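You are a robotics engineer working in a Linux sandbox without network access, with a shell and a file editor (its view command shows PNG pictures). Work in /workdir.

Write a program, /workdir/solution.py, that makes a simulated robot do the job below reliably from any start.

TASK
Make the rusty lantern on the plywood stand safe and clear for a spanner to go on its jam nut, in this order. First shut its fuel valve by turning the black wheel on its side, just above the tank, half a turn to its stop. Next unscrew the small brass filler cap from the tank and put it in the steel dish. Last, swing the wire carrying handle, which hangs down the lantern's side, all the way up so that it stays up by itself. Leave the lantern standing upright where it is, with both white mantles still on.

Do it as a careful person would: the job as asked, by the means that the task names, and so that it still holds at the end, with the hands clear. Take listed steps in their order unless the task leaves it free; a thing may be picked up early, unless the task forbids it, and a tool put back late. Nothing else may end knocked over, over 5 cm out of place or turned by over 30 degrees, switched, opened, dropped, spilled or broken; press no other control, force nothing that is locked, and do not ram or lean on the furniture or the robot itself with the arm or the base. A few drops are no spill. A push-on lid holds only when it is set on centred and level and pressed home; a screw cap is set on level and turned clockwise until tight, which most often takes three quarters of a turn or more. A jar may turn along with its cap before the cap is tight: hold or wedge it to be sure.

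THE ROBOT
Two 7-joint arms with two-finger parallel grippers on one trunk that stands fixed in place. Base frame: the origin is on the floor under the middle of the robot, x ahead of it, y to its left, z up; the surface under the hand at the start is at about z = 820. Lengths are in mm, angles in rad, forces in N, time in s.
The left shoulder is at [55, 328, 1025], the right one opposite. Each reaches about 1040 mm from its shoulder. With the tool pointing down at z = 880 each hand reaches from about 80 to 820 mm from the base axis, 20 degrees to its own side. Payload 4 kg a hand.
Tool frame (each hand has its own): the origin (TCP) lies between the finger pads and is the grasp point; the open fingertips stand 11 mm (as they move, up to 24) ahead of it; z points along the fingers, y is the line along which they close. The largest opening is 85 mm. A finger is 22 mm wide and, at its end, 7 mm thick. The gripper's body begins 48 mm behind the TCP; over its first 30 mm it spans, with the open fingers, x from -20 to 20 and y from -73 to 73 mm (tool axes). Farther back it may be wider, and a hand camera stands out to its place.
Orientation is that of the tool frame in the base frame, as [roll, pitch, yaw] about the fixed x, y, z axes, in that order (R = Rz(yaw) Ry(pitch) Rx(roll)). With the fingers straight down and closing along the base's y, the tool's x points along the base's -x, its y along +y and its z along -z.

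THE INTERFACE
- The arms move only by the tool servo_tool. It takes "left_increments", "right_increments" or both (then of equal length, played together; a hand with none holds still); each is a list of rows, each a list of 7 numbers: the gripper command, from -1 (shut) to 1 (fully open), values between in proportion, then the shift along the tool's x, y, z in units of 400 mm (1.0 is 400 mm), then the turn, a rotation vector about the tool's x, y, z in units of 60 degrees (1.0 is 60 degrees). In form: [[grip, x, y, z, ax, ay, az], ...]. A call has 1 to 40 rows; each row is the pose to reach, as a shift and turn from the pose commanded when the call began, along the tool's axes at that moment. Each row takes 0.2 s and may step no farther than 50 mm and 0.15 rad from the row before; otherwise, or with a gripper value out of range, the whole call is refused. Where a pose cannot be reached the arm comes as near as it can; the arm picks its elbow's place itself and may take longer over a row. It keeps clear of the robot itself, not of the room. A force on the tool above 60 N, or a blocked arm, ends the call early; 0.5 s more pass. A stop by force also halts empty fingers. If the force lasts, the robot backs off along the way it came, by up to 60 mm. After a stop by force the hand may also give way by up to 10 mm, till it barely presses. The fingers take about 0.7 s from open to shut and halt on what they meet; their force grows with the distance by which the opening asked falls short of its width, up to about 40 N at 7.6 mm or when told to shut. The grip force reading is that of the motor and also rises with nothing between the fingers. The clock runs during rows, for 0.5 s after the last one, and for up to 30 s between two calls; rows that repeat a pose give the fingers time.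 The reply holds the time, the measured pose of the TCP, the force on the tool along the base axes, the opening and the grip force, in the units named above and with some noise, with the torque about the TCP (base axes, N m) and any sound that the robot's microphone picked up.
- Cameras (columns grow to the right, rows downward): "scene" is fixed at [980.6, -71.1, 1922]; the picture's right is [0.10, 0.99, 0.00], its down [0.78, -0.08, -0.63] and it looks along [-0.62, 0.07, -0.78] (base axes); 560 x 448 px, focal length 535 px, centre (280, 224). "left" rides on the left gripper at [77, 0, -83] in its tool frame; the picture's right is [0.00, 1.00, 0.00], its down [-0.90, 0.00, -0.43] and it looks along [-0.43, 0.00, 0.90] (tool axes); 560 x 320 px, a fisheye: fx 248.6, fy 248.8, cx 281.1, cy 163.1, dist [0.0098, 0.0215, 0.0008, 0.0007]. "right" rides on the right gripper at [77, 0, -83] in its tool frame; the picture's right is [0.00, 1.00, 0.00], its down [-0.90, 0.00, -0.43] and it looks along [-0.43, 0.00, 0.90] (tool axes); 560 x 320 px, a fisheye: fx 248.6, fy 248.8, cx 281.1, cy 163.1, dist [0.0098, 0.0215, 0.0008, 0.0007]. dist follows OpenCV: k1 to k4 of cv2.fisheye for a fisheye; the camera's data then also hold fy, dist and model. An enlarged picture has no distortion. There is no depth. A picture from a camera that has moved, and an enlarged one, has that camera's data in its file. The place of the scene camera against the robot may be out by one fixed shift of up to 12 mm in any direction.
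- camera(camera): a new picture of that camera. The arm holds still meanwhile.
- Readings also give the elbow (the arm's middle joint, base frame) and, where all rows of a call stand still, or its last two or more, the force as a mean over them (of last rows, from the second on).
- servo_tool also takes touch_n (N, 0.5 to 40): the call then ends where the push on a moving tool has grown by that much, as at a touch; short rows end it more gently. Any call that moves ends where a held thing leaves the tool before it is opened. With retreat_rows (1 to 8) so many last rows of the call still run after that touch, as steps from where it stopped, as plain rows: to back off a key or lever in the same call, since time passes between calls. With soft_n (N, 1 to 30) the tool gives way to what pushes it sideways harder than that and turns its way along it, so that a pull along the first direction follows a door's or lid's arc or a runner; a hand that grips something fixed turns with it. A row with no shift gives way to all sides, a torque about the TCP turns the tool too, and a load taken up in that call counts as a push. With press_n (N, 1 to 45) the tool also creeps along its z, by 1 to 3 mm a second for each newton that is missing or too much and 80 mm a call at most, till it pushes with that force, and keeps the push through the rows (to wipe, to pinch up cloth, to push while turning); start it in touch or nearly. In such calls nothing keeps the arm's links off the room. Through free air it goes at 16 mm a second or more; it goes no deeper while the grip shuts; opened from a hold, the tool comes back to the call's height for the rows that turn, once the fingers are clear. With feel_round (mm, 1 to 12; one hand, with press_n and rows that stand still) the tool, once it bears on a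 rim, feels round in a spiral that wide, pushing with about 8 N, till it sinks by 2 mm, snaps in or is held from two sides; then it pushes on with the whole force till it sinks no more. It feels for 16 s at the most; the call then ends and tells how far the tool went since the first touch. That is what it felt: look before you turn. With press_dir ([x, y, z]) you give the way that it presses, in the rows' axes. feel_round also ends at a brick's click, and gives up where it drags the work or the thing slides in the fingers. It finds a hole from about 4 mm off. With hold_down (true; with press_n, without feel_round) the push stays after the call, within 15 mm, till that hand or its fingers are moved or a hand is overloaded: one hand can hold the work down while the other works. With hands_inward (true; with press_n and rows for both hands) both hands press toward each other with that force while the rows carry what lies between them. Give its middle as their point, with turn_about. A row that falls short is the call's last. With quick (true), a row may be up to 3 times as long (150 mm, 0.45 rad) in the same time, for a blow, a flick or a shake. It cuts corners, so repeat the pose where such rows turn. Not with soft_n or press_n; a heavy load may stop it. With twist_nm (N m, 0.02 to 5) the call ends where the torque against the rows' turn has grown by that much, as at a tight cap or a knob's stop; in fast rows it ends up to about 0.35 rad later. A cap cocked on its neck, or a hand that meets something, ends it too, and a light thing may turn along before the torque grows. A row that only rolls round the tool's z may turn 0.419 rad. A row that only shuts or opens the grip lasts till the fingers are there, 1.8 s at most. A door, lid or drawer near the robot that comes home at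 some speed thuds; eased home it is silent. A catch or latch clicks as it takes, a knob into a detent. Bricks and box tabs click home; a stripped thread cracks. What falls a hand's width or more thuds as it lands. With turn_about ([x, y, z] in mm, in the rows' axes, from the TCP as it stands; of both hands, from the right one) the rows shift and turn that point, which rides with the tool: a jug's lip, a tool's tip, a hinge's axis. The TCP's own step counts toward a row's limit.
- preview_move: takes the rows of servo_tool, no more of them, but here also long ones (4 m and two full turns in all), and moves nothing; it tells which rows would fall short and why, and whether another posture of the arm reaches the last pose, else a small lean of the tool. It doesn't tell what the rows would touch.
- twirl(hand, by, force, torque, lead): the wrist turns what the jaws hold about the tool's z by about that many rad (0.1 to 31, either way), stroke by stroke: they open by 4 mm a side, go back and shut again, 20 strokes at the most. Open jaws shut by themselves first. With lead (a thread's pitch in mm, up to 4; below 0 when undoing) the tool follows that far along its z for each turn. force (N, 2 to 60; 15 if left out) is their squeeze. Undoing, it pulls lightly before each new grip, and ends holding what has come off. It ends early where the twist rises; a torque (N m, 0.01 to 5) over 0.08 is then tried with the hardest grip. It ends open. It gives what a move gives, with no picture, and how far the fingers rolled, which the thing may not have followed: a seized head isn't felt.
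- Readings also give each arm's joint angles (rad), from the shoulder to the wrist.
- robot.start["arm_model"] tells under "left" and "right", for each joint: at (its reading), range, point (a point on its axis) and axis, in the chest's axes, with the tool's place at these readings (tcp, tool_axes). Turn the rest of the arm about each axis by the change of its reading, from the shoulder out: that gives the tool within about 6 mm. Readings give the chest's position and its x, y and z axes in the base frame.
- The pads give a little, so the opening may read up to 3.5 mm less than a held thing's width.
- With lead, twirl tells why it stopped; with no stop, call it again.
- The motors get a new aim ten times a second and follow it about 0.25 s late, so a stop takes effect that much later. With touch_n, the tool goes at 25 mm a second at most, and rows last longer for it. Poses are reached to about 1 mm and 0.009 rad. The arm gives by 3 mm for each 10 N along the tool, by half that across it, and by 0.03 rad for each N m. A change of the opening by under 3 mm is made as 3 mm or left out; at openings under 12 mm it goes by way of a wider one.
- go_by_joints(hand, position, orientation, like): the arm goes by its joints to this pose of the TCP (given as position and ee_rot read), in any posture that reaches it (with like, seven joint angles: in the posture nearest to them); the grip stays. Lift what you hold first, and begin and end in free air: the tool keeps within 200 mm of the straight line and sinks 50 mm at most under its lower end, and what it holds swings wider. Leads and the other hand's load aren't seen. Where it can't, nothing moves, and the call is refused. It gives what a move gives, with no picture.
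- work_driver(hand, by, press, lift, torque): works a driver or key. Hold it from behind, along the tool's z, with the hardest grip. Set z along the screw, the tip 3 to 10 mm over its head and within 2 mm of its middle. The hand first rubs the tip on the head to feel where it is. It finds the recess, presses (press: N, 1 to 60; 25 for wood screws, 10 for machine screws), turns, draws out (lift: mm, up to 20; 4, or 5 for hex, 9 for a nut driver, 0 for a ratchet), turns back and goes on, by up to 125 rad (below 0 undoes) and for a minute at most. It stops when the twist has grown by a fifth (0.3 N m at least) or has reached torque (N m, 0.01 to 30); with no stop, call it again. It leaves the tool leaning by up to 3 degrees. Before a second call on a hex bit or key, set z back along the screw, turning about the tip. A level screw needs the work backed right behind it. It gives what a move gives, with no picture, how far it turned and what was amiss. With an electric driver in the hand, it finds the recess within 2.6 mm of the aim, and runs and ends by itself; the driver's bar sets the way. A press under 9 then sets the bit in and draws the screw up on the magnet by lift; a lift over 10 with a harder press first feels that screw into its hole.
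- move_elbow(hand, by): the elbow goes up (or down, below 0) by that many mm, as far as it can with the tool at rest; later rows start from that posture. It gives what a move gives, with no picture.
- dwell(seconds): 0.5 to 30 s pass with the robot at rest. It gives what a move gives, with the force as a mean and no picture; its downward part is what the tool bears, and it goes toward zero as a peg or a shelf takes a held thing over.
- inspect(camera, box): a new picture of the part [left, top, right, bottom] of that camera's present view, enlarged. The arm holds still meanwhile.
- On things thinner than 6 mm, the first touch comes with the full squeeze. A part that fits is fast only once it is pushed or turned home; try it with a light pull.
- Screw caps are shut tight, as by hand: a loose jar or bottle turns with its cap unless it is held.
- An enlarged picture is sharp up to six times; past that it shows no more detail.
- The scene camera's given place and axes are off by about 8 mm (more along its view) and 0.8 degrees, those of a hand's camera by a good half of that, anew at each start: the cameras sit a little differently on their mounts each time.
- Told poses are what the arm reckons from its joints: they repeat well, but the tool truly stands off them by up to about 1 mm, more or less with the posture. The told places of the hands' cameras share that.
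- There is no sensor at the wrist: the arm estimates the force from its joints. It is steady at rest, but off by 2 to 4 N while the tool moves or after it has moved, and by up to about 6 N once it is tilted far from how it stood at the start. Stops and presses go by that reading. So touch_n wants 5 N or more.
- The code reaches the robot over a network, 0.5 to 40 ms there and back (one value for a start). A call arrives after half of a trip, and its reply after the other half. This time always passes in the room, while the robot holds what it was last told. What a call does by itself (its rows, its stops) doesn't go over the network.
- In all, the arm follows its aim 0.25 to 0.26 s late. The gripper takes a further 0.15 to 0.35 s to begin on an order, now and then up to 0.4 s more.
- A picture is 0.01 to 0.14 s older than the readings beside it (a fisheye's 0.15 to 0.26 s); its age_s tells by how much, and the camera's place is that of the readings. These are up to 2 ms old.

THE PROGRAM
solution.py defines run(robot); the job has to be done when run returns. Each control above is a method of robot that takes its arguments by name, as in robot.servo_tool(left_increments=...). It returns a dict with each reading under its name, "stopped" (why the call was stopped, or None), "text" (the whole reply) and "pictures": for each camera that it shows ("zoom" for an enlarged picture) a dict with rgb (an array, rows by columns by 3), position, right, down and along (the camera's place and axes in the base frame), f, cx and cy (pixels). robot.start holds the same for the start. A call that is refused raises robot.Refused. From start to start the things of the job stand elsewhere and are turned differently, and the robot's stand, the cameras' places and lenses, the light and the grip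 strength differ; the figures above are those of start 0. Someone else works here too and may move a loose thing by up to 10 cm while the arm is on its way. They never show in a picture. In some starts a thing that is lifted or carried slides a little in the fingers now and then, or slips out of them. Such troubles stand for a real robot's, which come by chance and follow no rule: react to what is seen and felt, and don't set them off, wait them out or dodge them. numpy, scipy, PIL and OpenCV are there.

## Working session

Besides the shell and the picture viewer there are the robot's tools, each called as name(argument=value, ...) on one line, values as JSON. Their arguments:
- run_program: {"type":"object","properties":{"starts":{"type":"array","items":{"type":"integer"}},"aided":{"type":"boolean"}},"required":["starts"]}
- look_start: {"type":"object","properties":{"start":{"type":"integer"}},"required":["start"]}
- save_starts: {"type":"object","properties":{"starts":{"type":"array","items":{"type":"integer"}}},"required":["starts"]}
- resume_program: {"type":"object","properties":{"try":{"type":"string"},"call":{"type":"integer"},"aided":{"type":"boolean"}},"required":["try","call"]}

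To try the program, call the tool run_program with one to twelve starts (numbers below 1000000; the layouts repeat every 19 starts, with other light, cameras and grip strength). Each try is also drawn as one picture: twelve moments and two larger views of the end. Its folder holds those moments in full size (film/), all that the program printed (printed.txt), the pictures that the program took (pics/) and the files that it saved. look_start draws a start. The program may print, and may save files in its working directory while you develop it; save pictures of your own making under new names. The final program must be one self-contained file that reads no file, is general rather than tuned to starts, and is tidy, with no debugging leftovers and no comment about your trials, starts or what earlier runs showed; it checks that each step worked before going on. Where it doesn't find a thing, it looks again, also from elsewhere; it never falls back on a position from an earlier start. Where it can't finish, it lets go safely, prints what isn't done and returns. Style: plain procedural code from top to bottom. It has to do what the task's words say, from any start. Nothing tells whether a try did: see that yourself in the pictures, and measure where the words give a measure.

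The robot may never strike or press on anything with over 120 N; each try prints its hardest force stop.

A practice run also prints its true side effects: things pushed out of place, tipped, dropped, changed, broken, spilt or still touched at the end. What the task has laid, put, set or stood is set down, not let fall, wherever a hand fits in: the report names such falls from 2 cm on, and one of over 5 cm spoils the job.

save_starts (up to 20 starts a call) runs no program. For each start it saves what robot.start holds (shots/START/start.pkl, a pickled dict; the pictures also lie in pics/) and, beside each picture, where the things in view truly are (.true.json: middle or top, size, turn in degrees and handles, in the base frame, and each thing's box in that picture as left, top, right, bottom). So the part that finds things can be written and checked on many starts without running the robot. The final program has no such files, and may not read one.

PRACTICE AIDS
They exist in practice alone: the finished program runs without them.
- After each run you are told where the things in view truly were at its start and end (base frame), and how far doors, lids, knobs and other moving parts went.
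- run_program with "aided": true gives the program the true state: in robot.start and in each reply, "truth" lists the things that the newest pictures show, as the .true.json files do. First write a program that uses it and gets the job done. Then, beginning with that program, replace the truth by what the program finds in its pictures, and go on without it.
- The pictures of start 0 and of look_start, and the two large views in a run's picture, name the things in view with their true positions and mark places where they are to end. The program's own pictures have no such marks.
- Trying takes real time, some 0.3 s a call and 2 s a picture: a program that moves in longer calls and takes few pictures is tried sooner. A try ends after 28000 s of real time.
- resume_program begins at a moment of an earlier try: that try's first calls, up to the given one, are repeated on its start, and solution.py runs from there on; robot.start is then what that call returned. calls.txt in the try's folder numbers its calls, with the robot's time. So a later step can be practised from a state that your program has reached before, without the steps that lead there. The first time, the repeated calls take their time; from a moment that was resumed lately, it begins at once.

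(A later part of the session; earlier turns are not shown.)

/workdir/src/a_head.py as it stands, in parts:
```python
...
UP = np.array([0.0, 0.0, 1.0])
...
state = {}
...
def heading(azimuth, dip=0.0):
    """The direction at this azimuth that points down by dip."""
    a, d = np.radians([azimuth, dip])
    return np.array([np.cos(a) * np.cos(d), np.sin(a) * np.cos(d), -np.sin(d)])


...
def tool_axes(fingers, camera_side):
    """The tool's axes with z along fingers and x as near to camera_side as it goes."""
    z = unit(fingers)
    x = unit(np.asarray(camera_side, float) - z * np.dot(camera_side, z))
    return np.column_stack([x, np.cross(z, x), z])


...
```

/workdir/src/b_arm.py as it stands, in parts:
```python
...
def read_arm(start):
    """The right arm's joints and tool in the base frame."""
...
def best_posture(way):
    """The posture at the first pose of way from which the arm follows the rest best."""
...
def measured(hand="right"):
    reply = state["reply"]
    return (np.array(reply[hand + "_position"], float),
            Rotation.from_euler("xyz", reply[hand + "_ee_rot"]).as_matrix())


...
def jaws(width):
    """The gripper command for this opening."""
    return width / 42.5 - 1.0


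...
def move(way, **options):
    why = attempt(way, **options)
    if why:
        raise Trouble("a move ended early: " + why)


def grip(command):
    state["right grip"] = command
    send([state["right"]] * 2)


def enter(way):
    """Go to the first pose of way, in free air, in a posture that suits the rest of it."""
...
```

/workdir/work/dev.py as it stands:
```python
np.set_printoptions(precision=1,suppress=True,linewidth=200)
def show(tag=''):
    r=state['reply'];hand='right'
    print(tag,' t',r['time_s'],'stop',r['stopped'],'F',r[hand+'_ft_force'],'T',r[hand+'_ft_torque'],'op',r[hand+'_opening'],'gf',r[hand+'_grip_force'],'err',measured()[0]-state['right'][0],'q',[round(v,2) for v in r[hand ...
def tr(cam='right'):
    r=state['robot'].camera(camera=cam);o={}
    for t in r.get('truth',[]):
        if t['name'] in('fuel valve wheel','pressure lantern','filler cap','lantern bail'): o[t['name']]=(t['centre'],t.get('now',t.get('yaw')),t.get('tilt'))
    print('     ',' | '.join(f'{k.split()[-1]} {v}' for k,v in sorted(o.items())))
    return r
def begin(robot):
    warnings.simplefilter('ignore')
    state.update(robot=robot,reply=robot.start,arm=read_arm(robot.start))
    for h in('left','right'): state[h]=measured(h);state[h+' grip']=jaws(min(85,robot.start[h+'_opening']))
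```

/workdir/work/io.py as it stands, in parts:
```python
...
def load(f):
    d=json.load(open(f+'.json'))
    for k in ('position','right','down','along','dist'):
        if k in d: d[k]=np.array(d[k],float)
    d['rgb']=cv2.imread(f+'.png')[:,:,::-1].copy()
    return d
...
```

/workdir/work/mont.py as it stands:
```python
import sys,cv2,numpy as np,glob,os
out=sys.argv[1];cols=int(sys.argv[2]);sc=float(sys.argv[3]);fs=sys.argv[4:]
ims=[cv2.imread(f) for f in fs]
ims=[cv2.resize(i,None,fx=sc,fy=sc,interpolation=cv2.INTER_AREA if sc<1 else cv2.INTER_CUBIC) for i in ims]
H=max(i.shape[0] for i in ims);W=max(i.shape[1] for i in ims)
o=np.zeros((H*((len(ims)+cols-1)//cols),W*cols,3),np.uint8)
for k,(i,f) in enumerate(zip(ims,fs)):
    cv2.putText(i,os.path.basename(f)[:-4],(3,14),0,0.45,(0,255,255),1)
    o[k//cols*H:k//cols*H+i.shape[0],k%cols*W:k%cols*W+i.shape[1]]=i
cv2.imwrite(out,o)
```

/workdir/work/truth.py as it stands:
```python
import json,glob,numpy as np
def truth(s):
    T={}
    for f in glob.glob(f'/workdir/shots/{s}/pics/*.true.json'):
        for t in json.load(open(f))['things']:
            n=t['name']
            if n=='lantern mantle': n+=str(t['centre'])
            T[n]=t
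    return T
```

View /workdir/start0/pics/000_scene.png

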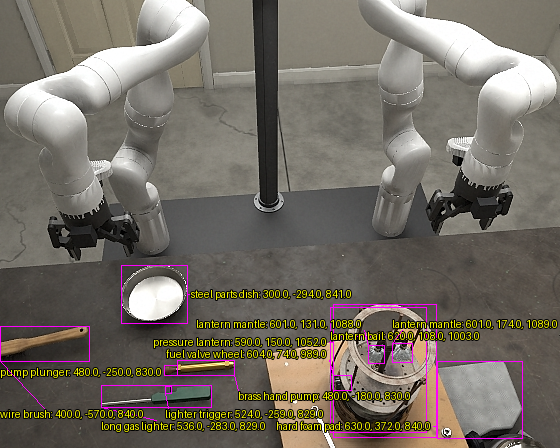

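View /workdir/work/scenes_a.png

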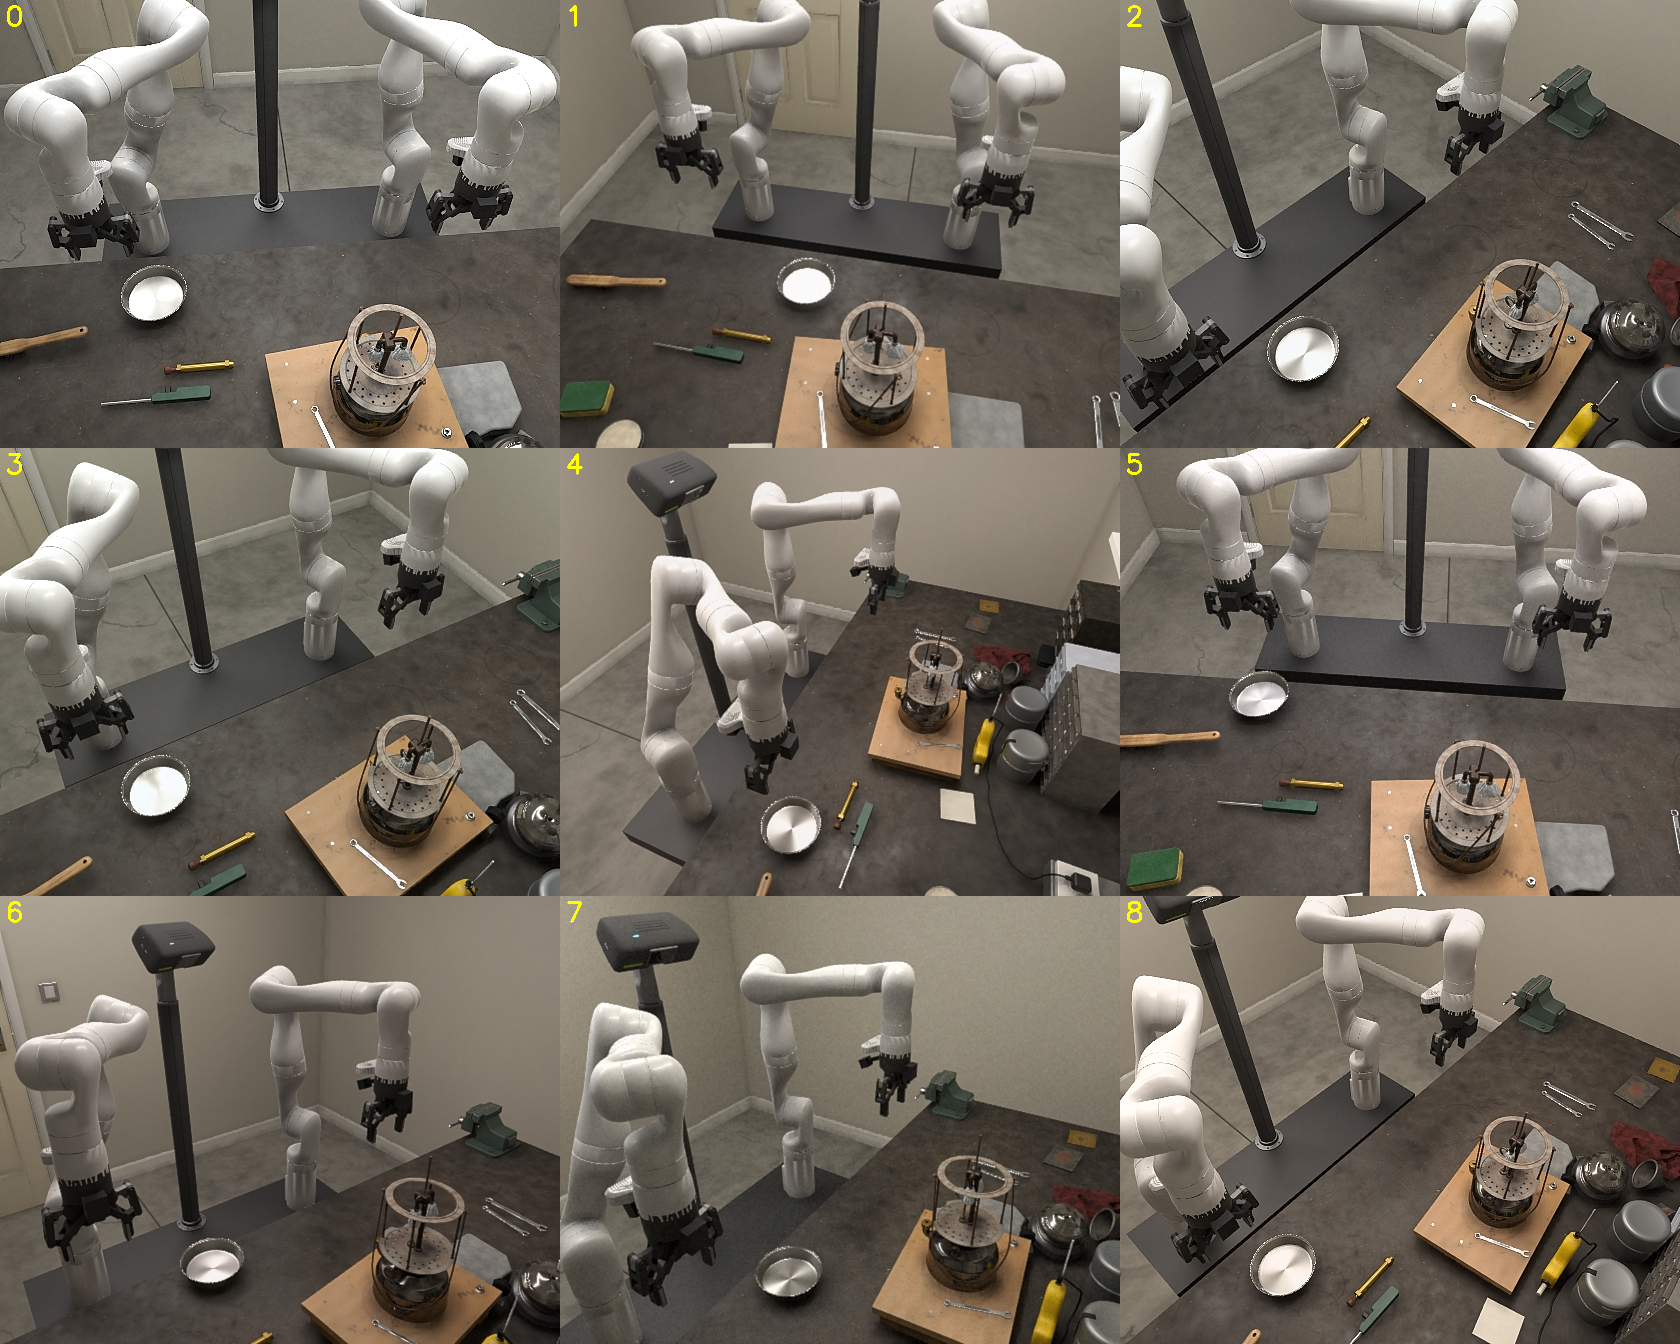

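```bash
cd /workdir; cat work/lib0.py work/kin.py | head -150; python3 -c "
exec(open('work/truth.py').read())
import json
for k,v in truth(0).items(): print(json.dumps(v))
"
```

```text
import numpy as np
from scipy.spatial.transform import Rotation as Rot

def unit(v):
    v=np.asarray(v,float); return v/np.linalg.norm(v)
def pose(r,hand):
    return np.array(r[hand+'_position'],float), Rot.from_euler('xyz',r[hand+'_ee_rot']).as_matrix()
def frame(z,x):
    z=unit(z); x=np.asarray(x,float); x=unit(x-z*(x@z)); return np.column_stack([x,np.cross(z,x),z])
def rows_to(p0,R0,way,grip,step=40,turn=0.13):
    rows=[];p,R=p0,R0
    for p1,R1 in way:
        rv=Rot.from_matrix(R.T@R1).as_rotvec()
        n=int(max(1,np.ceil(np.linalg.norm(p1-p)/step),np.ceil(np.linalg.norm(rv)/turn)))
        for i in range(1,n+1):
            pi=p+(p1-p)*i/n; Ri=R@Rot.from_rotvec(rv*i/n).as_matrix()
            rows.append([grip,*(R0.T@(pi-p0)/400),*(Rot.from_matrix(R0.T@Ri).as_rotvec()/(np.pi/3))])
        p,R=p1,R1
    return [[float(v) for v in r] for r in rows]
S={}
def move(robot,hand,p,R,grip=1,step=40,turn=0.13,**kw):
    p0,R0=pose(S['r'],hand)
    rows=rows_to(p0,R0,[(np.array(p,float),R)],grip,step,turn)
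    r=robot.servo_tool(**{hand+'_increments':rows[:40]},**kw); S['r']=r
    p1,R1=pose(r,hand)
    print(hand,'->',np.round(p),'err',np.round(p1-p,1),round(np.linalg.norm(Rot.from_matrix(R.T@R1).as_rotvec()),3),r['stopped'],'F',r[hand+'_ft_force'],'T',r[hand+'_ft_torque'],'op',r[hand+'_opening'],'q',r[hand+'_joint angles'],'elb',r[hand+'_elbow'])
    if len(rows)>40 and not r['stopped']: return move(robot,hand,p,R,grip,step,turn,**kw)
    return r
def T(r,name):
    return [t for t in r['truth'] if t['name']==name][0]
import warnings; warnings.filterwarnings('ignore')
def show(r,hand='right'):
    print('  t',r['time_s'],'stop',r['stopped'],'F',r[hand+'_ft_force'],'T',r[hand+'_ft_torque'],'op',r[hand+'_opening'],'gf',r[hand+'_grip_force'])
def tr(robot,cam='right'):
    r=robot.camera(camera=cam);o={}
    for t in r['truth']:
        if t['name'] in('fuel valve wheel','pressure lantern','filler cap','lantern bail'): o[t['name']]=(t['centre'],t.get('now',t.get('yaw')),t.get('tilt'))
    print('     ',' | '.join(f'{k.split()[-1]} {v}' for k,v in sorted(o.items())))
    return r
def g(op): return op/42.5-1
def grip(robot,v,hand='right',n=2):
    r=robot.servo_tool(**{hand+'_increments':[[v,0,0,0,0,0,0]]*n});S['r']=r;show(r,hand);return r
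def path(robot,way,gr,hand='right',step=40,turn=0.13,**kw):
    r=robot.servo_tool(**{hand+'_increments':rows_to(*pose(S['r'],hand),way,gr,step,turn)},**kw);S['r']=r;show(r,hand)
    print('     err',np.round(pose(r,hand)[0]-way[-1][0],1),np.round(np.degrees(Rot.from_matrix(way[-1][1].T@pose(r,hand)[1]).as_rotvec()),1),r[hand+'_joint angles'])
    return r
def aim(az,pitch):
    az,pitch=np.radians([az,pitch]);return np.array([np.cos(az)*np.cos(pitch),np.sin(az)*np.cos(pitch),-np.sin(pitch)])
def roll(R,t): return R@Rot.from_rotvec([0,0,np.radians(t)]).as_matrix()
def arm(start,hand):
    m=start['arm_model'][hand]
    A=np.array(start['chest axes'],float).T; c=np.array(start['chest position'],float)
    return dict(at=np.array(m['at']),lim=np.array(m['range']),pt=np.array(m['point'])@A.T+c,
                ax=np.array([unit(A@a) for a in m['axis']]),tcp=A@np.array(m['tcp'])+c,R=Rot.from_matrix(A@np.array(m['tool_axes']).T).as_matrix())
def rotm(a,t):
    K=np.array([[0,-a[2],a[1]],[a[2],0,-a[0]],[-a[1],a[0],0]])
    return np.eye(3)+np.sin(t)*K+(1-np.cos(t))*K@K
def fk(M,q):
    R=np.eye(3);t=np.zeros(3);P=[];X=[]
    for i in range(7):
        P.append(R@M['pt'][i]+t);X.append(R@M['ax'][i])
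        Ri=rotm(M['ax'][i],q[i]-M['at'][i])
        t=t+R@(M['pt'][i]-Ri@M['pt'][i]);R=R@Ri
    return R@M['tcp']+t,R@M['R'],np.array(P),np.array(X)
def ik(M,p,R,q,margin=0.05,it=100):
    q=np.array(q,float);lo=M['lim'][:,0]+margin;hi=M['lim'][:,1]-margin
    for k in range(it):
        pc,Rc,P,X=fk(M,q)
        e=np.r_[(p-pc)/300,Rot.from_matrix(R@Rc.T).as_rotvec()]
        if np.linalg.norm(e)<1e-3: return q,True
        J=np.vstack([np.cross(X,pc-P).T/300,X.T])
        free=np.ones(7)
        for _ in range(3):
            Jf=J*free
            dq=Jf.T@np.linalg.solve(Jf@Jf.T+1e-3*np.eye(6),e)
            bad=((q<=lo)&(dq<0))|((q>=hi)&(dq>0))
            if not bad.any(): break
            free[bad]=0
        q=np.clip(q+dq*min(1,0.4/max(np.abs(dq).max(),1e-9)),lo,hi)
    return q,False
CAMP=np.array([77,0,-83.]);CAMA=np.array([-0.431,0,0.902]);CAMD=np.array([-0.902,0,-0.431])
def cam_pose(eye,target,up=(0,0,1)):
    a=unit(np.array(target,float)-eye); d=unit(-np.array(up,float)+a*(np.array(up)@a)); r=np.cross(d,a)
    R=np.column_stack([r,d,a])@np.column_stack([[0,1,0],unit(CAMD),unit(CAMA)]).T
    return np.array(eye,float)-R@CAMP,R
def best_q(M,p,R,q0,n=25):
    rng=np.random.default_rng(0);best=None
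    for k in range(n):
        q,ok=ik(M,np.array(p,float),R,q0 if k==0 else np.clip(q0+rng.normal(0,1.2,7),M['lim'][:,0],M['lim'][:,1]),0.15)
        if ok:
            c=(np.abs(q-q0)*[1,1,1,1,.5,.5,.2]).sum()+max(0,1200-fk(M,q)[2][3][2])/50
            if best is None or c<best[0]: best=(c,q)
    return None if best is None else best[1]
def goj(robot,hand,p,R,q=None):
    M=arm(robot.start,hand)
    if q is None: q=best_q(M,p,R,np.array(S['r'][hand+'_joint angles']))
    print('goj',hand,np.round(p),None if q is None else np.round(q,2))
    try:
        r=robot.go_by_joints(hand=hand,position=[float(v) for v in p],orientation=[float(v) for v in Rot.from_matrix(R).as_euler('xyz')],**({} if q is None else dict(like=[float(v) for v in q])))
    except robot.Refused as e:
        print('refused',e); return None
    S['r']=r; print('   ',r['time_s'],r['stopped'],r[hand+'_position'],r[hand+'_joint angles'],r[hand+'_elbow'])
    return r
def project(pic,P):
    d=np.atleast_2d(P)-pic['position']
    x,y,z=d@pic['right'],d@pic['down'],d@pic['along']
    if pic.get('model')=='fisheye':
        rr=np.hypot(x,y)+1e-9;t=np.arctan2(rr,z);k=pic['dist']
        td=t*(1+k[0]*t**2+k[1]*t**4+k[2]*t**6+k[3]*t**8)
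        return np.column_stack([pic['cx']+pic['f']*td*x/rr,pic['cy']+pic['fy']*td*y/rr])
    return np.column_stack([pic['cx']+pic['f']*x/z,pic['cy']+pic['f']*y/z])
def zoom(robot,hand,pic,P,half):
    u,v=project(pic,np.array(P,float))[0]
    H,W=pic['rgb'].shape[:2]
    u=np.clip(u,half,W-half);v=np.clip(v,half,H-half)
    return robot.inspect(camera=hand,box=[int(u-half),int(v-half),int(u+half),int(v+half)])['pictures']['zoom']
def track(M,q,way):
    Q=[]
    for p,R in way:
        q,ok=ik(M,p,R,q,0.0,12)
        if not ok: return None
        Q.append(q)
    return np.array(Q)
def quality(M,Q):
    lim=np.minimum(Q-M['lim'][:,0],M['lim'][:,1]-Q).min(0)
    P=np.array([fk(M,q)[2] for q in Q])
    return lim,np.abs(Q[:,5]).min(),np.abs(Q[:,1]).min(),P[:,3,2].min(),np.abs(np.diff(Q,axis=0)).sum(0).max()
def cands(M,way,n=80):
    rng=np.random.default_rng(0);out=[]
    for k in range(n):
        q0=rng.uniform(M['lim'][:,0],M['lim'][:,1]);q0[1]=abs(q0[1])*.7
        q,ok=ik(M,*way[0],q0,0.1,40)
        if not ok or q[1]<0: continue
        Q=track(M,q,way)
        if Q is None: continue
        lim,a,b,ez,tv=quality(M,Q)
        out.append((min(lim.min(),a,b,(ez-1000)/200),Q,ez,tv))
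    out.sort(key=lambda o:-o[0]);return out
{"name": "fuel valve wheel", "centre": [604.0, 74.0, 989.0], "handles": [[604.0, 71.0, 989.0]], "moves": "turns", "axis": [0.05, -1.0, 0.0], "pivot": [604.0, 76.0, 989.0], "now": 180.0, "shut_open": [0.0, 180.0]}
{"name": "pressure lantern", "centre": [590.0, 150.0, 1052.0], "size": [151.0, 171.0, 334.0], "yaw": -90.0, "tilt": 0, "foot_top_z": [885.0, 1219.0], "box": [49, 194, 244, 445]}
{"name": "parts dish", "top": [300.0, -294.0, 834.0], "size": [94.0, 94.0], "yaw": 110.0}
{"name": "lantern bail", "centre": [620.0, 108.0, 1003.0], "handles": [[636.0, 81.0, 918.0]], "moves": "turns", "axis": [-0.89, -0.46, 0.0], "pivot": [600.0, 150.0, 1122.0], "now": -0.0, "shut_open": [0.0, 160.0], "box": [89, 237, 139, 294]}
{"name": "lantern mantle", "centre": [601.0, 174.0, 1089.0], "size": [33.0, 26.0, 36.0], "yaw": -90.0, "tilt": 180, "foot_top_z": [1071.0, 1107.0]}
{"name": "filler cap", "centre": [513.0, 147.0, 968.0], "size": [22.0, 22.0, 18.0], "yaw": -90.0, "tilt": 0, "foot_top_z": [959.0, 977.0], "box": [139, 220, 158, 238]}
{"name": "looped generator tube", "centre": [580.0, 146.0, 1069.0], "size": [11.0, 30.0, 100.0], "yaw": -90.0, "tilt": 0, "foot_top_z": [1019.0, 1119.0], "box": [119, 337, 134, 356]}
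{"name": "steel parts dish", "centre": [300.0, -294.0, 841.0], "size": [150.0, 146.0, 42.0], "yaw": 110.0, "tilt": 0, "foot_top_z": [820.0, 862.0], "box": [-15, 49, 31, 131]}
{"name": "lantern mantle", "centre": [601.0, 131.0, 1088.0], "size": [26.0, 20.0, 37.0], "yaw": -90.0, "tilt": 180, "foot_top_z": [1069.0, 1107.0], "box": [119, 332, 135, 350]}
{"name": "generator jam nut", "centre": [592.0, 144.0, 1023.0], "handles": [[592.0, 144.0, 1023.0]], "moves": "turns", "axis": [0.0, 0.0, 1.0], "pivot": [592.0, 144.0, 1020.0], "now": 0.0, "shut_open": [0.0, 1440.0]}
{"name": "pump plunger", "centre": [480.0, -250.0, 830.0], "handles": [[480.0, -261.0, 830.0]], "moves": "slides", "axis": [0.0, -1.0, 0.0], "now": 0.0, "shut_open": [0.0, 90.0], "box": [32, 160, 38, 168]}
{"name": "lighter trigger", "centre": [524.0, -259.0, 829.0], "moves": "slides", "axis": [0.0, 1.0, 0.0], "now": -0.0, "shut_open": [0.0, 9.0], "box": [39, 177, 45, 184]}
{"name": "brass hand pump", "centre": [480.0, -180.0, 830.0], "size": [20.0, 24.0, 120.0], "yaw": 90.0, "tilt": 90, "foot_top_z": [820.0, 840.0], "box": [37, 160, 74, 170]}
{"name": "long gas lighter", "centre": [536.0, -283.0, 829.0], "size": [226.0, 27.0, 19.0], "yaw": -90.0, "tilt": 0, "foot_top_z": [820.0, 839.0], "box": [16, 177, 70, 194]}
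{"name": "hard foam pad", "centre": [630.0, 372.0, 840.0], "size": [165.0, 190.0, 40.0], "yaw": -90.0, "tilt": 0, "foot_top_z": [820.0, 860.0], "box": [258, 192, 350, 273]}
{"name": "wire brush", "centre": [400.0, -570.0, 840.0], "size": [266.0, 30.0, 40.0], "yaw": -82.0, "tilt": 0, "foot_top_z": [820.0, 860.0], "handles": [[389.0, -495.0, 853.0]]}
```

```bash
cd /workdir; head -c 5000 runs/009_start0/printed.txt; cat > work/t7.py <<'EOF'
exec(open('src/a_head.py').read());exec(open('src/b_arm.py').read());exec(open('work/dev.py').read())
import pickle,time
st=pickle.load(open('shots/0/start.pkl','rb'))
state.update(reply=st,arm=read_arm(st))
np.set_printoptions(precision=2)
for az,dip in ((27,0),(45,0),(27,20),(45,20)):
  print(az,dip)
  for x,y in ((600,150),(600,200),(700,150),(700,200),(520,100),(780,250)):
    state['lantern']=np.array([x,y,885,0.])
    piv=np.array([x,y,1122]);h=heading(27);o=heading(27-90);z=heading(az,dip)
    def B(b,back=0):
        a=np.radians(21+b);d=o*np.sin(a)-UP*np.cos(a);n=o*np.cos(a)+UP*np.sin(a)
        return piv+d*140-n*7.5-h*74-z*(12+back),tool_axes(z,-d)
    stage=(np.array([x-200,y-270,1130.]),tool_axes(heading(40,45),UP))
    way=[stage,B(0,70),B(0)]+[B(b) for b in range(5,161,5)]+[B(160,70)]
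    t=time.time();print('  ',x,y,best_posture(way),round(time.time()-t,1))
EOF
python3 work/t7.py
```

```text
(array([-0.9,  0.6, -2.1,  1.8, -2.3, -1.2, -0.6]), np.float64(0.40524438471823376))
  t 46.4 stop None F [2.5, 1.8, 0.7] T [-0.19, 0.04, 0.55] op 38.5 gf 0.0 err [ 0.  -0.3  0.1] q [-0.56, 1.06, -0.63, 1.28, 2.16, -1.46, -1.0]
  t 60.4 stop None F [1.5, 0.6, 0.4] T [-0.08, 0.22, 0.04] op 38.5 gf 0.2 err [0. 0. 0.] q [-0.91, 0.56, -2.05, 1.82, -2.34, -1.17, -0.65]
  t 63.4 stop None F [-0.2, 1.9, 1.5] T [-0.34, 0.16, -0.27] op 38.5 gf 0.1 err [-1.9  0.5  0.9] q [0.93, 0.89, -0.71, 1.06, -1.86, -1.64, -1.95]
      cap ([513.0, 145.0, 968.0], -89.0, 0) | wheel ([605.0, 73.0, 989.0], -0.0, None) | bail ([620.0, 108.0, 1003.0], -0.0, None) | lantern ([590.0, 150.0, 1052.0], -89.0, 0)
shut  t 68.1 stop None F [1.1, 0.7, 0.4] T [-0.25, 0.17, -0.21] op 22.1 gf 39.9 err [-2.3  1.3  1.7] q [0.87, 0.93, -0.69, 1.1, -1.84, -1.55, -1.97]
      cap ([513.0, 146.0, 968.0], -89.0, 0) | wheel ([605.0, 73.0, 989.0], 0.0, None) | bail ([620.0, 108.0, 1003.0], -0.0, None) | lantern ([590.0, 150.0, 1052.0], -89.0, 0)
  t 69.9 stop None F [1.3, 1.4, 1.1] T [-0.39, 0.17, -0.12] op 22.1 gf 40.0 err [-2.6  0.9  1.5] q [0.61, 0.74, -0.83, 1.58, -1.66, -1.13, -1.83]
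  t 71.7 stop None F [2.0, 0.3, 1.4] T [-0.4, 0.23, 0.11] op 22.1 gf 40.1 err [-2.3  1.5  1.5] q [0.25, 0.69, -0.97, 1.79, -1.53, -0.64, -1.46]
      cap ([513.0, 148.0, 969.0], -30.0, 0) | wheel ([604.0, 75.0, 989.0], 0.0, None) | bail ([619.0, 109.0, 1003.0], -0.0, None) | lantern ([589.0, 151.0, 1052.0], -90.0, 0)
shut  t 77.5 stop None F [0.4, 2.4, 2.3] T [-0.11, 0.25, -0.21] op 22.4 gf 39.8 err [-2.5  1.9  1.6] q [0.87, 0.93, -0.69, 1.1, -1.84, -1.55, -1.97]
      cap ([512.0, 146.0, 969.0], -29.0, 0) | wheel ([604.0, 74.0, 989.0], 0.0, None) | bail ([620.0, 109.0, 1003.0], -0.0, None) | lantern ([589.0, 150.0, 1052.0], -89.0, 0)
  t 79.3 stop None F [0.6, 2.1, 1.2] T [-0.53, 0.02, -0.27] op 22.1 gf 40.2 err [-2.6  1.4  1.5] q [0.61, 0.74, -0.83, 1.58, -1.66, -1.13, -1.83]
  t 81.0 stop None F [0.6, -0.4, 0.5] T [-0.26, 0.08, 0.16] op 22.1 gf 39.3 err [-2.4  1.3  1.7] q [0.26, 0.68, -0.95, 1.79, -1.54, -0.63, -1.45]
      cap ([512.0, 147.0, 969.0], 31.0, 0) | wheel ([603.0, 74.0, 989.0], 0.0, None) | bail ([619.0, 109.0, 1003.0], -0.0, None) | lantern ([589.0, 151.0, 1052.0], -90.0, 0)
shut  t 86.7 stop None F [-1.0, 3.8, 1.7] T [-0.33, 0.05, -0.17] op 22.1 gf 40.2 err [-2.4  1.3  1.7] q [0.86, 0.93, -0.7, 1.1, -1.84, -1.56, -1.97]
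      cap ([512.0, 146.0, 969.0], 32.0, 0) | wheel ([604.0, 74.0, 989.0], 0.0, None) | bail ([619.0, 109.0, 1003.0], -0.0, None) | lantern ([588.0, 150.0, 1052.0], -89.0, 0)
  t 88.5 stop None F [-0.2, 0.6, 1.7] T [-0.3, 0.15, -0.06] op 22.1 gf 39.5 err [-2.5  1.5  1.5] q [0.61, 0.74, -0.81, 1.57, -1.68, -1.11, -1.82]
  t 90.2 stop None F [2.5, 2.4, 0.9] T [-0.48, 0.28, -0.04] op 22.1 gf 39.8 err [-2.5  1.5  1.4] q [0.26, 0.68, -0.95, 1.79, -1.54, -0.63, -1.46]
      cap ([512.0, 147.0, 969.0], 92.0, 0) | wheel ([603.0, 74.0, 989.0], 0.0, None) | bail ([619.0, 109.0, 1003.0], -0.0, None) | lantern ([588.0, 151.0, 1052.0], -90.0, 0)
shut  t 96.0 stop None F [-2.3, 4.5, 0.8] T [-0.5, -0.25, -0.29] op 22.1 gf 39.8 err [-3.   1.9  1.7] q [0.88, 0.92, -0.67, 1.1, -1.85, -1.55, -1.97]
      cap ([511.0, 146.0, 969.0], 92.0, 0) | wheel ([603.0, 74.0, 989.0], 0.0, None) | bail ([619.0, 109.0, 1003.0], -0.0, None) | lantern ([588.0, 150.0, 1052.0], -89.0, 0)
  t 97.8 stop None F [0.3, 2.3, 0.0] T [-0.4, -0.04, -0.15] op 22.1 gf 39.9 err [-2.8  1.6  1.8] q [0.61, 0.74, -0.81, 1.57, -1.67, -1.12, -1.82]
  t 99.5 stop None F [-0.2, 1.2, 1.0] T [-0.32, 0.02, -0.01] op 22.1 gf 39.8 err [-2.8  1.5  1.7] q [0.26, 0.68, -0.96, 1.79, -1.54, -0.64, -1.46]
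      cap ([512.0, 147.0, 970.0], 152.0, 0) | wheel ([603.0, 75.0, 989.0], 0.0, None) | bail ([619.0, 109.0, 1003.0], -0.0, None) | lantern ([588.0, 151.0, 1052.0], -90.0, 0)
shut  t 106.1 stop None F [-2.6, 3.2, 2.2] T [-0.22, -0.03, -0.18] op 22.1 gf 39.9 err [-3.3  2.   2.1] q [0.87, 0.93, -0.68, 1.1, -1.85, -1.55, -1.96]
      cap ([511.0, 146.0, 970.0], 153.0, 0) | wheel ([603.0, 74.0, 989.0], 0.0, None) | bail ([619.0, 109.0, 1003.0], -0.0, None) | lantern ([588.0, 150.0, 1052.0], -89.0, 0)
  t 107.9 stop None F [-1.8, 3.2, 5.6] T [-0.49, 0.43, -0.17] op 22.1 gf 39.7 err [-3.   1.1  2. ] q [0.62, 0.74, -0.81, 1.58, -1.67, -1.12, -1.82]
  t 109.6 stop None F [0.4, 0.4, 2.9] T [-0.32, 0.35, 0.3] op 22.1 gf 39.7 err [-2.5  0.9  1.9] q [0.27, 0.67, -0.94, 1.79, -1.54, -0.62, -1.46]
      cap ([512.0, 147.0, 970.0], -147.0, 0) | wheel ([604.0, 74.0, 989.0], 0.0, None) | bail ([619.0, 109.0, 1003.0], -0.0, None) | lantern ([589.0, 150.0, 1052.0], -89.0, 0)
shut  t 115.3 stop None F [-1.2, 1.5, 1.5] T [-0.31, 0.04, -0.1] op 22.1 gf 39.8 err [-2.2  1.   1.1] q [0.88, 0.92, -0.67, 1.11, -1.86, -1.54, -1.97]
      cap ([512.0, 146.0, 970.0], -147.0, 0) | wheel ([604.0, 74.0, 989.0], 0.0, None) | bail ([619.0, 109.0, 1003.0], -0.0, None) | lantern ([589.0, 150.0, 1052.0], -89.0, 0)
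  t 117.1 stop None F [-1.6,27 0
   600 150 (array([-1.11,  0.66, -2.29,  2.09,  1.02,  0.92, -0.81]), np.float64(0.0)) 0.4
   600 200 (array([-0.84,  0.64, -2.19,  2.05,  1.15,  1.  , -1.01]), np.float64(0.12694662752682806)) 0.4
   700 150 (array([-1.08,  0.47, -1.82,  1.9 ,  0.66,  0.62, -0.28]), np.float64(0.11334533709341973)) 0.4
   700 200 (array([-0.75,  0.64, -1.86,  1.86,  1.11,  0.86, -0.73]), np.float64(0.07540079212257877)) 0.4
   520 100 (array([-0.32,  1.06, -2.85,  2.22,  1.13,  2.04, -1.5 ]), np.float64(-inf)) 0.4
   780 250 (array([-0.43,  0.6 , -1.46,  1.61,  0.97,  0.76, -0.55]), np.float64(0.08283730444696413)) 0.5
45 0
   600 150 (array([-0.23,  1.19, -2.65,  2.1 ,  1.45,  2.04, -1.25]), np.float64(-inf)) 0.4
   600 200 (array([-2.09,  0.23, -2.72,  2.06,  0.05,  0.51,  0.07]), np.float64(-0.2393612378324835)) 0.4
   700 150 (array([-1.06,  0.5 , -1.84,  1.9 ,  0.73,  0.65, -0.34]), np.float64(0.13542678768571434)) 0.4
   700 200 (array([-0.89,  0.37, -1.67,  1.86,  0.61,  0.57, -0.32]), np.float64(0.08072709191947526)) 0.4
   520 100 (array([-0.32,  1.06, -2.85,  2.22,  1.13,  2.04, -1.5 ]), np.float64(-inf)) 0.4
   780 250 (array([ 1.34,  0.37,  1.26,  1.67,  2.14, -0.81, -2.16]), np.float64(0.5208714829569153)) 0.4
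27 20
   600 150 (array([-0.49,  1.06, -2.49,  2.1 ,  1.37,  1.69, -1.17]), np.float64(0.2094954570610139)) 0.4
   600 200 (array([-0.63,  0.8 , -2.24,  2.05,  1.29,  1.26, -1.13]), np.float64(0.32156297202408624)) 0.4
   700 150 (array([-0.51,  1.16, -2.34,  1.91,  1.51,  1.6 , -0.88]), np.float64(0.4145012545758284)) 0.4
   700 200 (array([-0.49,  1.  , -2.14,  1.87,  1.46,  1.38, -0.93]), np.float64(0.5061877872277378)) 0.5
   520 100 (array([-0.32,  1.06, -2.85,  2.22,  1.13,  2.04, -1.5 ]), np.float64(-inf)) 0.4
   780 250 (array([-0.36,  0.96, -1.89,  1.61,  1.46,  1.22, -0.77]), np.float64(0.5054952897499825)) 0.4
45 20
   600 150 (array([-0.49,  1.06, -2.49,  2.1 ,  1.37,  1.69, -1.17]), np.float64(0.17417596788718948)) 0.4
   600 200 (array([-0.3 ,  1.05, -2.41,  2.05,  1.46,  1.74, -1.25]), np.float64(0.2588039546985961)) 0.4
   700 150 (array([-0.51,  1.16, -2.34,  1.91,  1.51,  1.6 , -0.88]), np.float64(0.4330154701983626)) 0.4
   700 200 (array([-0.29,  1.21, -2.36,  1.87,  1.64,  1.75, -0.96]), np.float64(0.2938401821110994)) 0.4
   520 100 (array([-0.32,  1.06, -2.85,  2.22,  1.13,  2.04, -1.5 ]), np.float64(-inf)) 0.4
   780 250 (array([-0.25,  1.14, -2.11,  1.62,  1.66,  1.49, -0.79]), np.float64(0.470489574455095)) 0.4
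```

```bash
cd /workdir; cat src/a_head.py src/b_arm.py work/dev.py > solution.py; cat >> solution.py <<'EOF'
def run(robot):
    begin(robot)
    state['lantern']=np.array([600,150,885,0.])
    piv=np.array([600.3,149.5,1122]);h=heading(27);o=heading(27-90);z=heading(30,20)
    def B(b,back=0):
        a=np.radians(21+b);d=o*np.sin(a)-UP*np.cos(a);n=o*np.cos(a)+UP*np.sin(a)
        return piv+d*140-n*7.5-h*74-z*(12+back),tool_axes(z,-d)
    stage=(np.array([440,-140,1130.]),tool_axes(heading(50,50),UP))
    way=[stage,B(0,70),B(0)]+[B(b) for b in range(5,161,5)]+[B(160,80)]
    print(stage[0],best_posture(way))
    move([(state['right'][0]+[0,-100,80],state['right'][1])]);show()
    enter(way);show()
    grip(jaws(22))
    move([B(0,70)]);show();state['right']=measured();move([B(0,70)]);show();tr();robot.inspect(camera='right',box=[120,0,440,320])
    move([B(0)],step=10,touch_n=8);show();tr();robot.inspect(camera='right',box=[230,160,330,260])
    grip(jaws(13));show()
    move([B(b) for b in range(4,91,4)]);show(90);tr()
    move([B(85)]);show(85);tr()
    move([B(b) for b in range(88,151,4)]);show(150);tr()
    move([B(146)]);show(146);tr()
    for b in (156,160,162,164,166,160):
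        move([B(b)],step=4);show(b);tr()
    grip(jaws(26))
    move([B(160,80)]);show();tr();robot.inspect(camera='right',box=[120,0,440,320])
    robot.dwell(seconds=5)
    tr('scene')
EOF
```

```text
(no output)
```

run_program(starts=[0], aided=true)

```text
start 0: the program ran to its end; ended at 43 s after 37 calls; force stops 0; side effects: none; picture: runs/013_start0/film.png
truly, at the start (base frame, mm): fuel valve wheel middle [604.0, 74.0, 989.0], turned to 180.0 degrees (shut 0.0, open 180.0); pressure lantern middle [590.0, 150.0, 1052.0], turned -90.0 degrees; parts dish top [300.0, -294.0, 834.0], turned 110.0 degrees; lantern bail middle [620.0, 108.0, 1003.0], turned to -0.0 degrees (shut 0.0, open 160.0); lantern mantle middle [601.0, 174.0, 1089.0], turned -90.0 degrees; filler cap middle [513.0, 147.0, 968.0], turned -90.0 degrees; looped generator tube middle [580.0, 146.0, 1069.0], turned -90.0 degrees; steel parts dish middle [300.0, -294.0, 841.0], turned 110.0 degrees; lantern mantle middle [601.0, 131.0, 1088.0], turned -90.0 degrees; generator jam nut middle [592.0, 144.0, 1023.0], turned to 0.0 degrees (shut 0.0, open 1440.0); pump plunger middle [480.0, -250.0, 830.0], slid to 0.0 (shut 0.0, open 90.0); lighter trigger middle [524.0, -259.0, 829.0], slid to -0.0 (shut 0.0, open 9.0); brass hand pump middle [480.0, -180.0, 830.0], turned 90.0 degrees; long gas lighter middle [536.0, -283.0, 829.0], turned -90.0 degrees; hard foam pad middle [630.0, 372.0, 840.0], turned -90.0 degrees; wire brush middle [400.0, -570.0, 840.0], turned -82.0 degrees
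truly, at the end (base frame, mm): fuel valve wheel middle [604.0, 74.0, 989.0], turned to 180.0 degrees (shut 0.0, open 180.0); pressure lantern middle [590.0, 150.0, 1052.0], turned -90.0 degrees; parts dish top [300.0, -294.0, 834.0], turned 110.0 degrees; lantern bail middle [595.0, 156.0, 1251.0], turned to 162.2 degrees (shut 0.0, open 160.0); right mantle holder middle [601.0, 129.0, 1112.0], turned to 0.0 degrees (shut 0.0, open 8.0); left mantle holder middle [601.0, 172.0, 1112.0], turned to 0.0 degrees (shut 0.0, open 8.0); lantern mantle middle [601.0, 131.0, 1088.0], turned -90.0 degrees; looped generator tube middle [580.0, 146.0, 1069.0], turned -90.0 degrees; lantern mantle middle [601.0, 174.0, 1089.0], turned -90.0 degrees; filler cap middle [513.0, 147.0, 968.0], turned -90.0 degrees; generator jam nut middle [592.0, 143.0, 1023.0], turned to 0.0 degrees (shut 0.0, open 1440.0); hard foam pad middle [630.0, 372.0, 840.0], turned -90.0 degrees; hood nut middle [681.0, 278.0, 890.0], turned -90.0 degrees; plywood work stand middle [600.0, 131.0, 852.0], turned -84.0 degrees; stove knob middle [700.0, 329.0, 878.0], turned -69.0 degrees
truly, parts that move: fuel valve wheel turns from 0 (shut) to 180 (open) degrees: 180 at the start, 180 to 180 on the way, 180 at the end; lantern bail turns from 0 (shut) to 160 (open) degrees: -0 at the start, -0 to 168.7 on the way, 162.2 at the end; generator jam nut turns from 0 (shut) to 1440 (open) degrees: 0 at the start, 0 to 0 on the way, 0 at the end; pump plunger slides from 0 (shut) to 90 (open) mm: 0 at the start, 0 to 0 on the way, 0 at the end; lighter trigger slides from 0 (shut) to 9 (open) mm: -0 at the start, -0 to -0 on the way, -0 at the end; cable tie tail turns from 0 (shut) to -80 (open) degrees: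 -0 at the start, -0 to -0 on the way, -0 at the end; right mantle holder turns from 0 (shut) to 8 (open) degrees: -0 at the start, -0 to -0 on the way, 0 at the end; left mantle holder turns from 0 (shut) to 8 (open) degrees: 0 at the start, 0 to 0 on the way, 0 at the end
3.0, 1247.0], 145.4, None) | lantern ([590.0, 150.0, 1052.0], -90.0, 0)
156  t 29.2 stop None F [0.3, 0.1, 1.7] T [-0.34, 0.22, 0.16] op 12.7 gf 0.0 err [-1.5  0.6 -0.9] q [0.03, 0.27, -1.12, 1.66, 1.51, 0.65, 1.65]
      cap ([513.0, 147.0, 968.0], -90.0, 0) | wheel ([604.0, 74.0, 989.0], 180.0, None) | bail ([602.0, 143.0, 1251.0], 155.5, None) | lantern ([590.0, 150.0, 1052.0], -90.0, 0)
160  t 30.4 stop None F [0.2, 1.6, 1.8] T [-0.49, 0.17, -0.04] op 12.7 gf 0.1 err [-1.6  0.8  0.4] q [0.07, 0.29, -1.12, 1.64, 1.51, 0.69, 1.72]
      cap ([513.0, 147.0, 968.0], -90.0, 0) | wheel ([604.0, 74.0, 989.0], 180.0, None) | bail ([598.0, 150.0, 1251.0], 159.4, None) | lantern ([590.0, 150.0, 1052.0], -90.0, 0)
162  t 31.3 stop None F [0.5, 2.1, 3.7] T [-0.7, 0.5, -0.09] op 12.7 gf 0.0 err [-1.4  1.2 -0.5] q [0.1, 0.29, -1.11, 1.64, 1.53, 0.71, 1.73]
      cap ([513.0, 147.0, 968.0], -90.0, 0) | wheel ([604.0, 74.0, 989.0], 180.0, None) | bail ([595.0, 156.0, 1251.0], 162.1, None) | lantern ([590.0, 150.0, 1052.0], -90.0, 0)
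164  t 32.3 stop None F [1.0, 1.6, 1.9] T [-0.46, 0.28, -0.07] op 12.7 gf 0.1 err [-1.5  1.4 -0.7] q [0.1, 0.31, -1.13, 1.63, 1.55, 0.74, 1.77]
      cap ([513.0, 147.0, 968.0], -90.0, 0) | wheel ([604.0, 74.0, 989.0], 180.0, None) | bail ([590.0, 164.0, 1250.0], 166.6, None) | lantern ([590.0, 150.0, 1052.0], -90.0, 0)
166  t 33.3 stop None F [1.8, 1.8, 1.4] T [-0.47, 0.22, 0.02] op 12.7 gf 0.0 err [-2.   1.4  0.1] q [0.12, 0.31, -1.13, 1.62, 1.55, 0.75, 1.8]
      cap ([513.0, 147.0, 968.0], -90.0, 0) | wheel ([604.0, 74.0, 989.0], 180.0, None) | bail ([588.0, 169.0, 1249.0], 168.7, None) | lantern ([590.0, 150.0, 1052.0], -90.0, 0)
160  t 34.7 stop None F [1.3, 2.3, -0.3] T [-0.35, 0.12, -0.02] op 12.7 gf 0.0 err [-1.9  0.4 -0.5] q [0.07, 0.29, -1.13, 1.65, 1.54, 0.7, 1.7]
      cap ([513.0, 147.0, 968.0], -90.0, 0) | wheel ([604.0, 74.0, 989.0], 180.0, None) | bail ([595.0, 156.0, 1251.0], 162.2, None) | lantern ([590.0, 150.0, 1052.0], -90.0, 0)
  t 37.5 stop None F [2.4, 1.4, 1.4] T [-0.48, 0.44, 0.1] op 25.5 gf 0.1 err [-1.4  1.2 -0.7] q [-0.24, -0.04, -1.21, 1.73, 1.05, 0.47, 1.97]
      cap ([513.0, 147.0, 968.0], -90.0, 0) | wheel ([604.0, 74.0, 989.0], 180.0, None) | bail ([595.0, 156.0, 1251.0], 162.2, None) | lantern ([590.0, 150.0, 1052.0], -90.0, 0)
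      cap ([513.0, 147.0, 968.0], -90.0, 0) | wheel ([604.0, 74.0, 989.0], 180.0, None) | bail ([595.0, 156.0, 1251.0], 162.2, None) | lantern ([590.0, 150.0, 1052.0], -90.0, 0)
```

```bash
cd /workdir; cut -c1-220 runs/013_start0/printed.txt | head -24; python3 work/mont.py work/m.png 3 1 runs/013_start0/pics/*zoom.png
```

```text
[ 440. -140. 1130.] (array([-0.5,  1.2, -2.5,  1.9,  1.4,  1.8, -0.8]), np.float64(0.20253376178894067))
  t 1.8 stop None F [0.2, 0.4, -0.1] T [-0.05, -0.05, -0.02] op 85.3 gf 0.1 err [-0.6 -0.2 -0.4] q [-2.42, -0.29, -1.58, 1.25, -0.31, 1.88, -2.4]
  t 7.7 stop None F [0.2, 0.5, 0.4] T [-0.2, 0.0, 0.0] op 85.3 gf 0.1 err [0. 0. 0.] q [-0.51, 1.19, -2.5, 1.92, 1.33, 1.72, -0.77]
  t 11.2 stop None F [1.1, 0.6, 0.8] T [-0.32, 0.25, 0.17] op 22.1 gf 0.2 err [ 0.1 -1.1  0. ] q [0.02, 1.11, -1.55, 2.32, 2.41, 1.63, -1.55]
  t 12.0 stop None F [0.1, 1.0, 1.2] T [-0.41, 0.11, -0.04] op 22.1 gf 0.0 err [-0.8  0.3 -0.3] q [0.03, 1.11, -1.54, 2.32, 2.42, 1.64, -1.56]
      cap ([513.0, 147.0, 968.0], -90.0, 0) | wheel ([604.0, 74.0, 989.0], 180.0, None) | bail ([620.0, 108.0, 1003.0], -0.0, None) | lantern ([590.0, 150.0, 1052.0], -90.0, 0)
  t 15.4 stop None F [2.4, 2.5, 2.1] T [-0.63, 0.4, -0.02] op 21.6 gf 0.1 err [ 0.3  0.5 -0.3] q [0.02, 1.2, -1.46, 2.15, 2.54, 1.49, -1.46]
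      cap ([513.0, 147.0, 968.0], -90.0, 0) | wheel ([604.0, 74.0, 989.0], 180.0, None) | bail ([620.0, 108.0, 1003.0], -0.0, None) | lantern ([590.0, 150.0, 1052.0], -90.0, 0)
  t 16.8 stop None F [2.2, 2.5, 2.3] T [-0.65, 0.42, -0.02] op 12.7 gf 0.0 err [ 0.4  0.3 -0.3] q [0.02, 1.2, -1.46, 2.15, 2.54, 1.49, -1.46]
90  t 21.8 stop None F [-0.1, 1.6, -0.1] T [-0.38, 0.12, -0.07] op 12.7 gf 0.2 err [-0.8  0.5  0.4] q [-0.42, 0.42, -1.31, 1.98, 2.15, 0.54, -0.05]
      cap ([513.0, 147.0, 968.0], -90.0, 0) | wheel ([604.0, 74.0, 989.0], 180.0, None) | bail ([656.0, 41.0, 1161.0], 86.3, None) | lantern ([590.0, 150.0, 1052.0], -90.0, 0)
85  t 22.6 stop None F [-0.3, 0.0, 0.7] T [-0.34, 0.13, -0.01] op 12.7 gf 0.0 err [-0.8  0.5  1. ] q [-0.41, 0.45, -1.32, 1.99, 2.17, 0.57, -0.11]
      cap ([513.0, 147.0, 968.0], -90.0, 0) | wheel ([604.0, 74.0, 989.0], 180.0, None) | bail ([656.0, 39.0, 1155.0], 83.5, None) | lantern ([590.0, 150.0, 1052.0], -90.0, 0)
150  t 26.3 stop None F [2.5, 1.4, 1.1] T [-0.38, 0.24, 0.02] op 12.7 gf 0.3 err [-1.2  1.3 -0.5] q [-0.04, 0.25, -1.12, 1.69, 1.51, 0.59, 1.49]
      cap ([513.0, 147.0, 968.0], -90.0, 0) | wheel ([604.0, 74.0, 989.0], 180.0, None) | bail ([611.0, 126.0, 1248.0], 147.3, None) | lantern ([590.0, 150.0, 1052.0], -90.0, 0)
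146  t 27.2 stop None F [2.2, 2.5, 0.5] T [-0.56, 0.17, 0.0] op 12.7 gf 0.1 err [-2.1  1.4 -0. ] q [-0.06, 0.24, -1.12, 1.7, 1.51, 0.56, 1.45]
      cap ([513.0, 147.0, 968.0], -90.0, 0) | wheel ([604.0, 74.0, 989.0], 180.0, None) | bail ([613.0, 123.0, 1247.0], 145.4, None) | lantern ([590.0, 150.0, 1052.0], -90.0, 0)
156  t 29.2 stop None F [0.3, 0.1, 1.7] T [-0.34, 0.22, 0.16] op 12.7 gf 0.0 err [-1.5  0.6 -0.9] q [0.03, 0.27, -1.12, 1.66, 1.51, 0.65, 1.65]
      cap ([513.0, 147.0, 968.0], -90.0, 0) | wheel ([604.0, 74.0, 989.0], 180.0, None) | bail ([602.0, 143.0, 1251.0], 155.5, None) | lantern ([590.0, 150.0, 1052.0], -90.0, 0)
160  t 30.4 stop None F [0.2, 1.6, 1.8] T [-0.49, 0.17, -0.04] op 12.7 gf 0.1 err [-1.6  0.8  0.4] q [0.07, 0.29, -1.12, 1.64, 1.51, 0.69, 1.72]
      cap ([513.0, 147.0, 968.0], -90.0, 0) | wheel ([604.0, 74.0, 989.0], 180.0, None) | bail ([598.0, 150.0, 1251.0], 159.4, None) | lantern ([590.0, 150.0, 1052.0], -90.0, 0)
162  t 31.3 stop None F [0.5, 2.1, 3.7] T [-0.7, 0.5, -0.09] op 12.7 gf 0.0 err [-1.4  1.2 -0.5] q [0.1, 0.29, -1.11, 1.64, 1.53, 0.71, 1.73]
      cap ([513.0, 147.0, 968.0], -90.0, 0) | wheel ([604.0, 74.0, 989.0], 180.0, None) | bail ([595.0, 156.0, 1251.0], 162.1, None) | lantern ([590.0, 150.0, 1052.0], -90.0, 0)
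164  t 32.3 stop None F [1.0, 1.6, 1.9] T [-0.46, 0.28, -0.07] op 12.7 gf 0.1 err [-1.5  1.4 -0.7] q [0.1, 0.31, -1.13, 1.63, 1.55, 0.74, 1.77]
```

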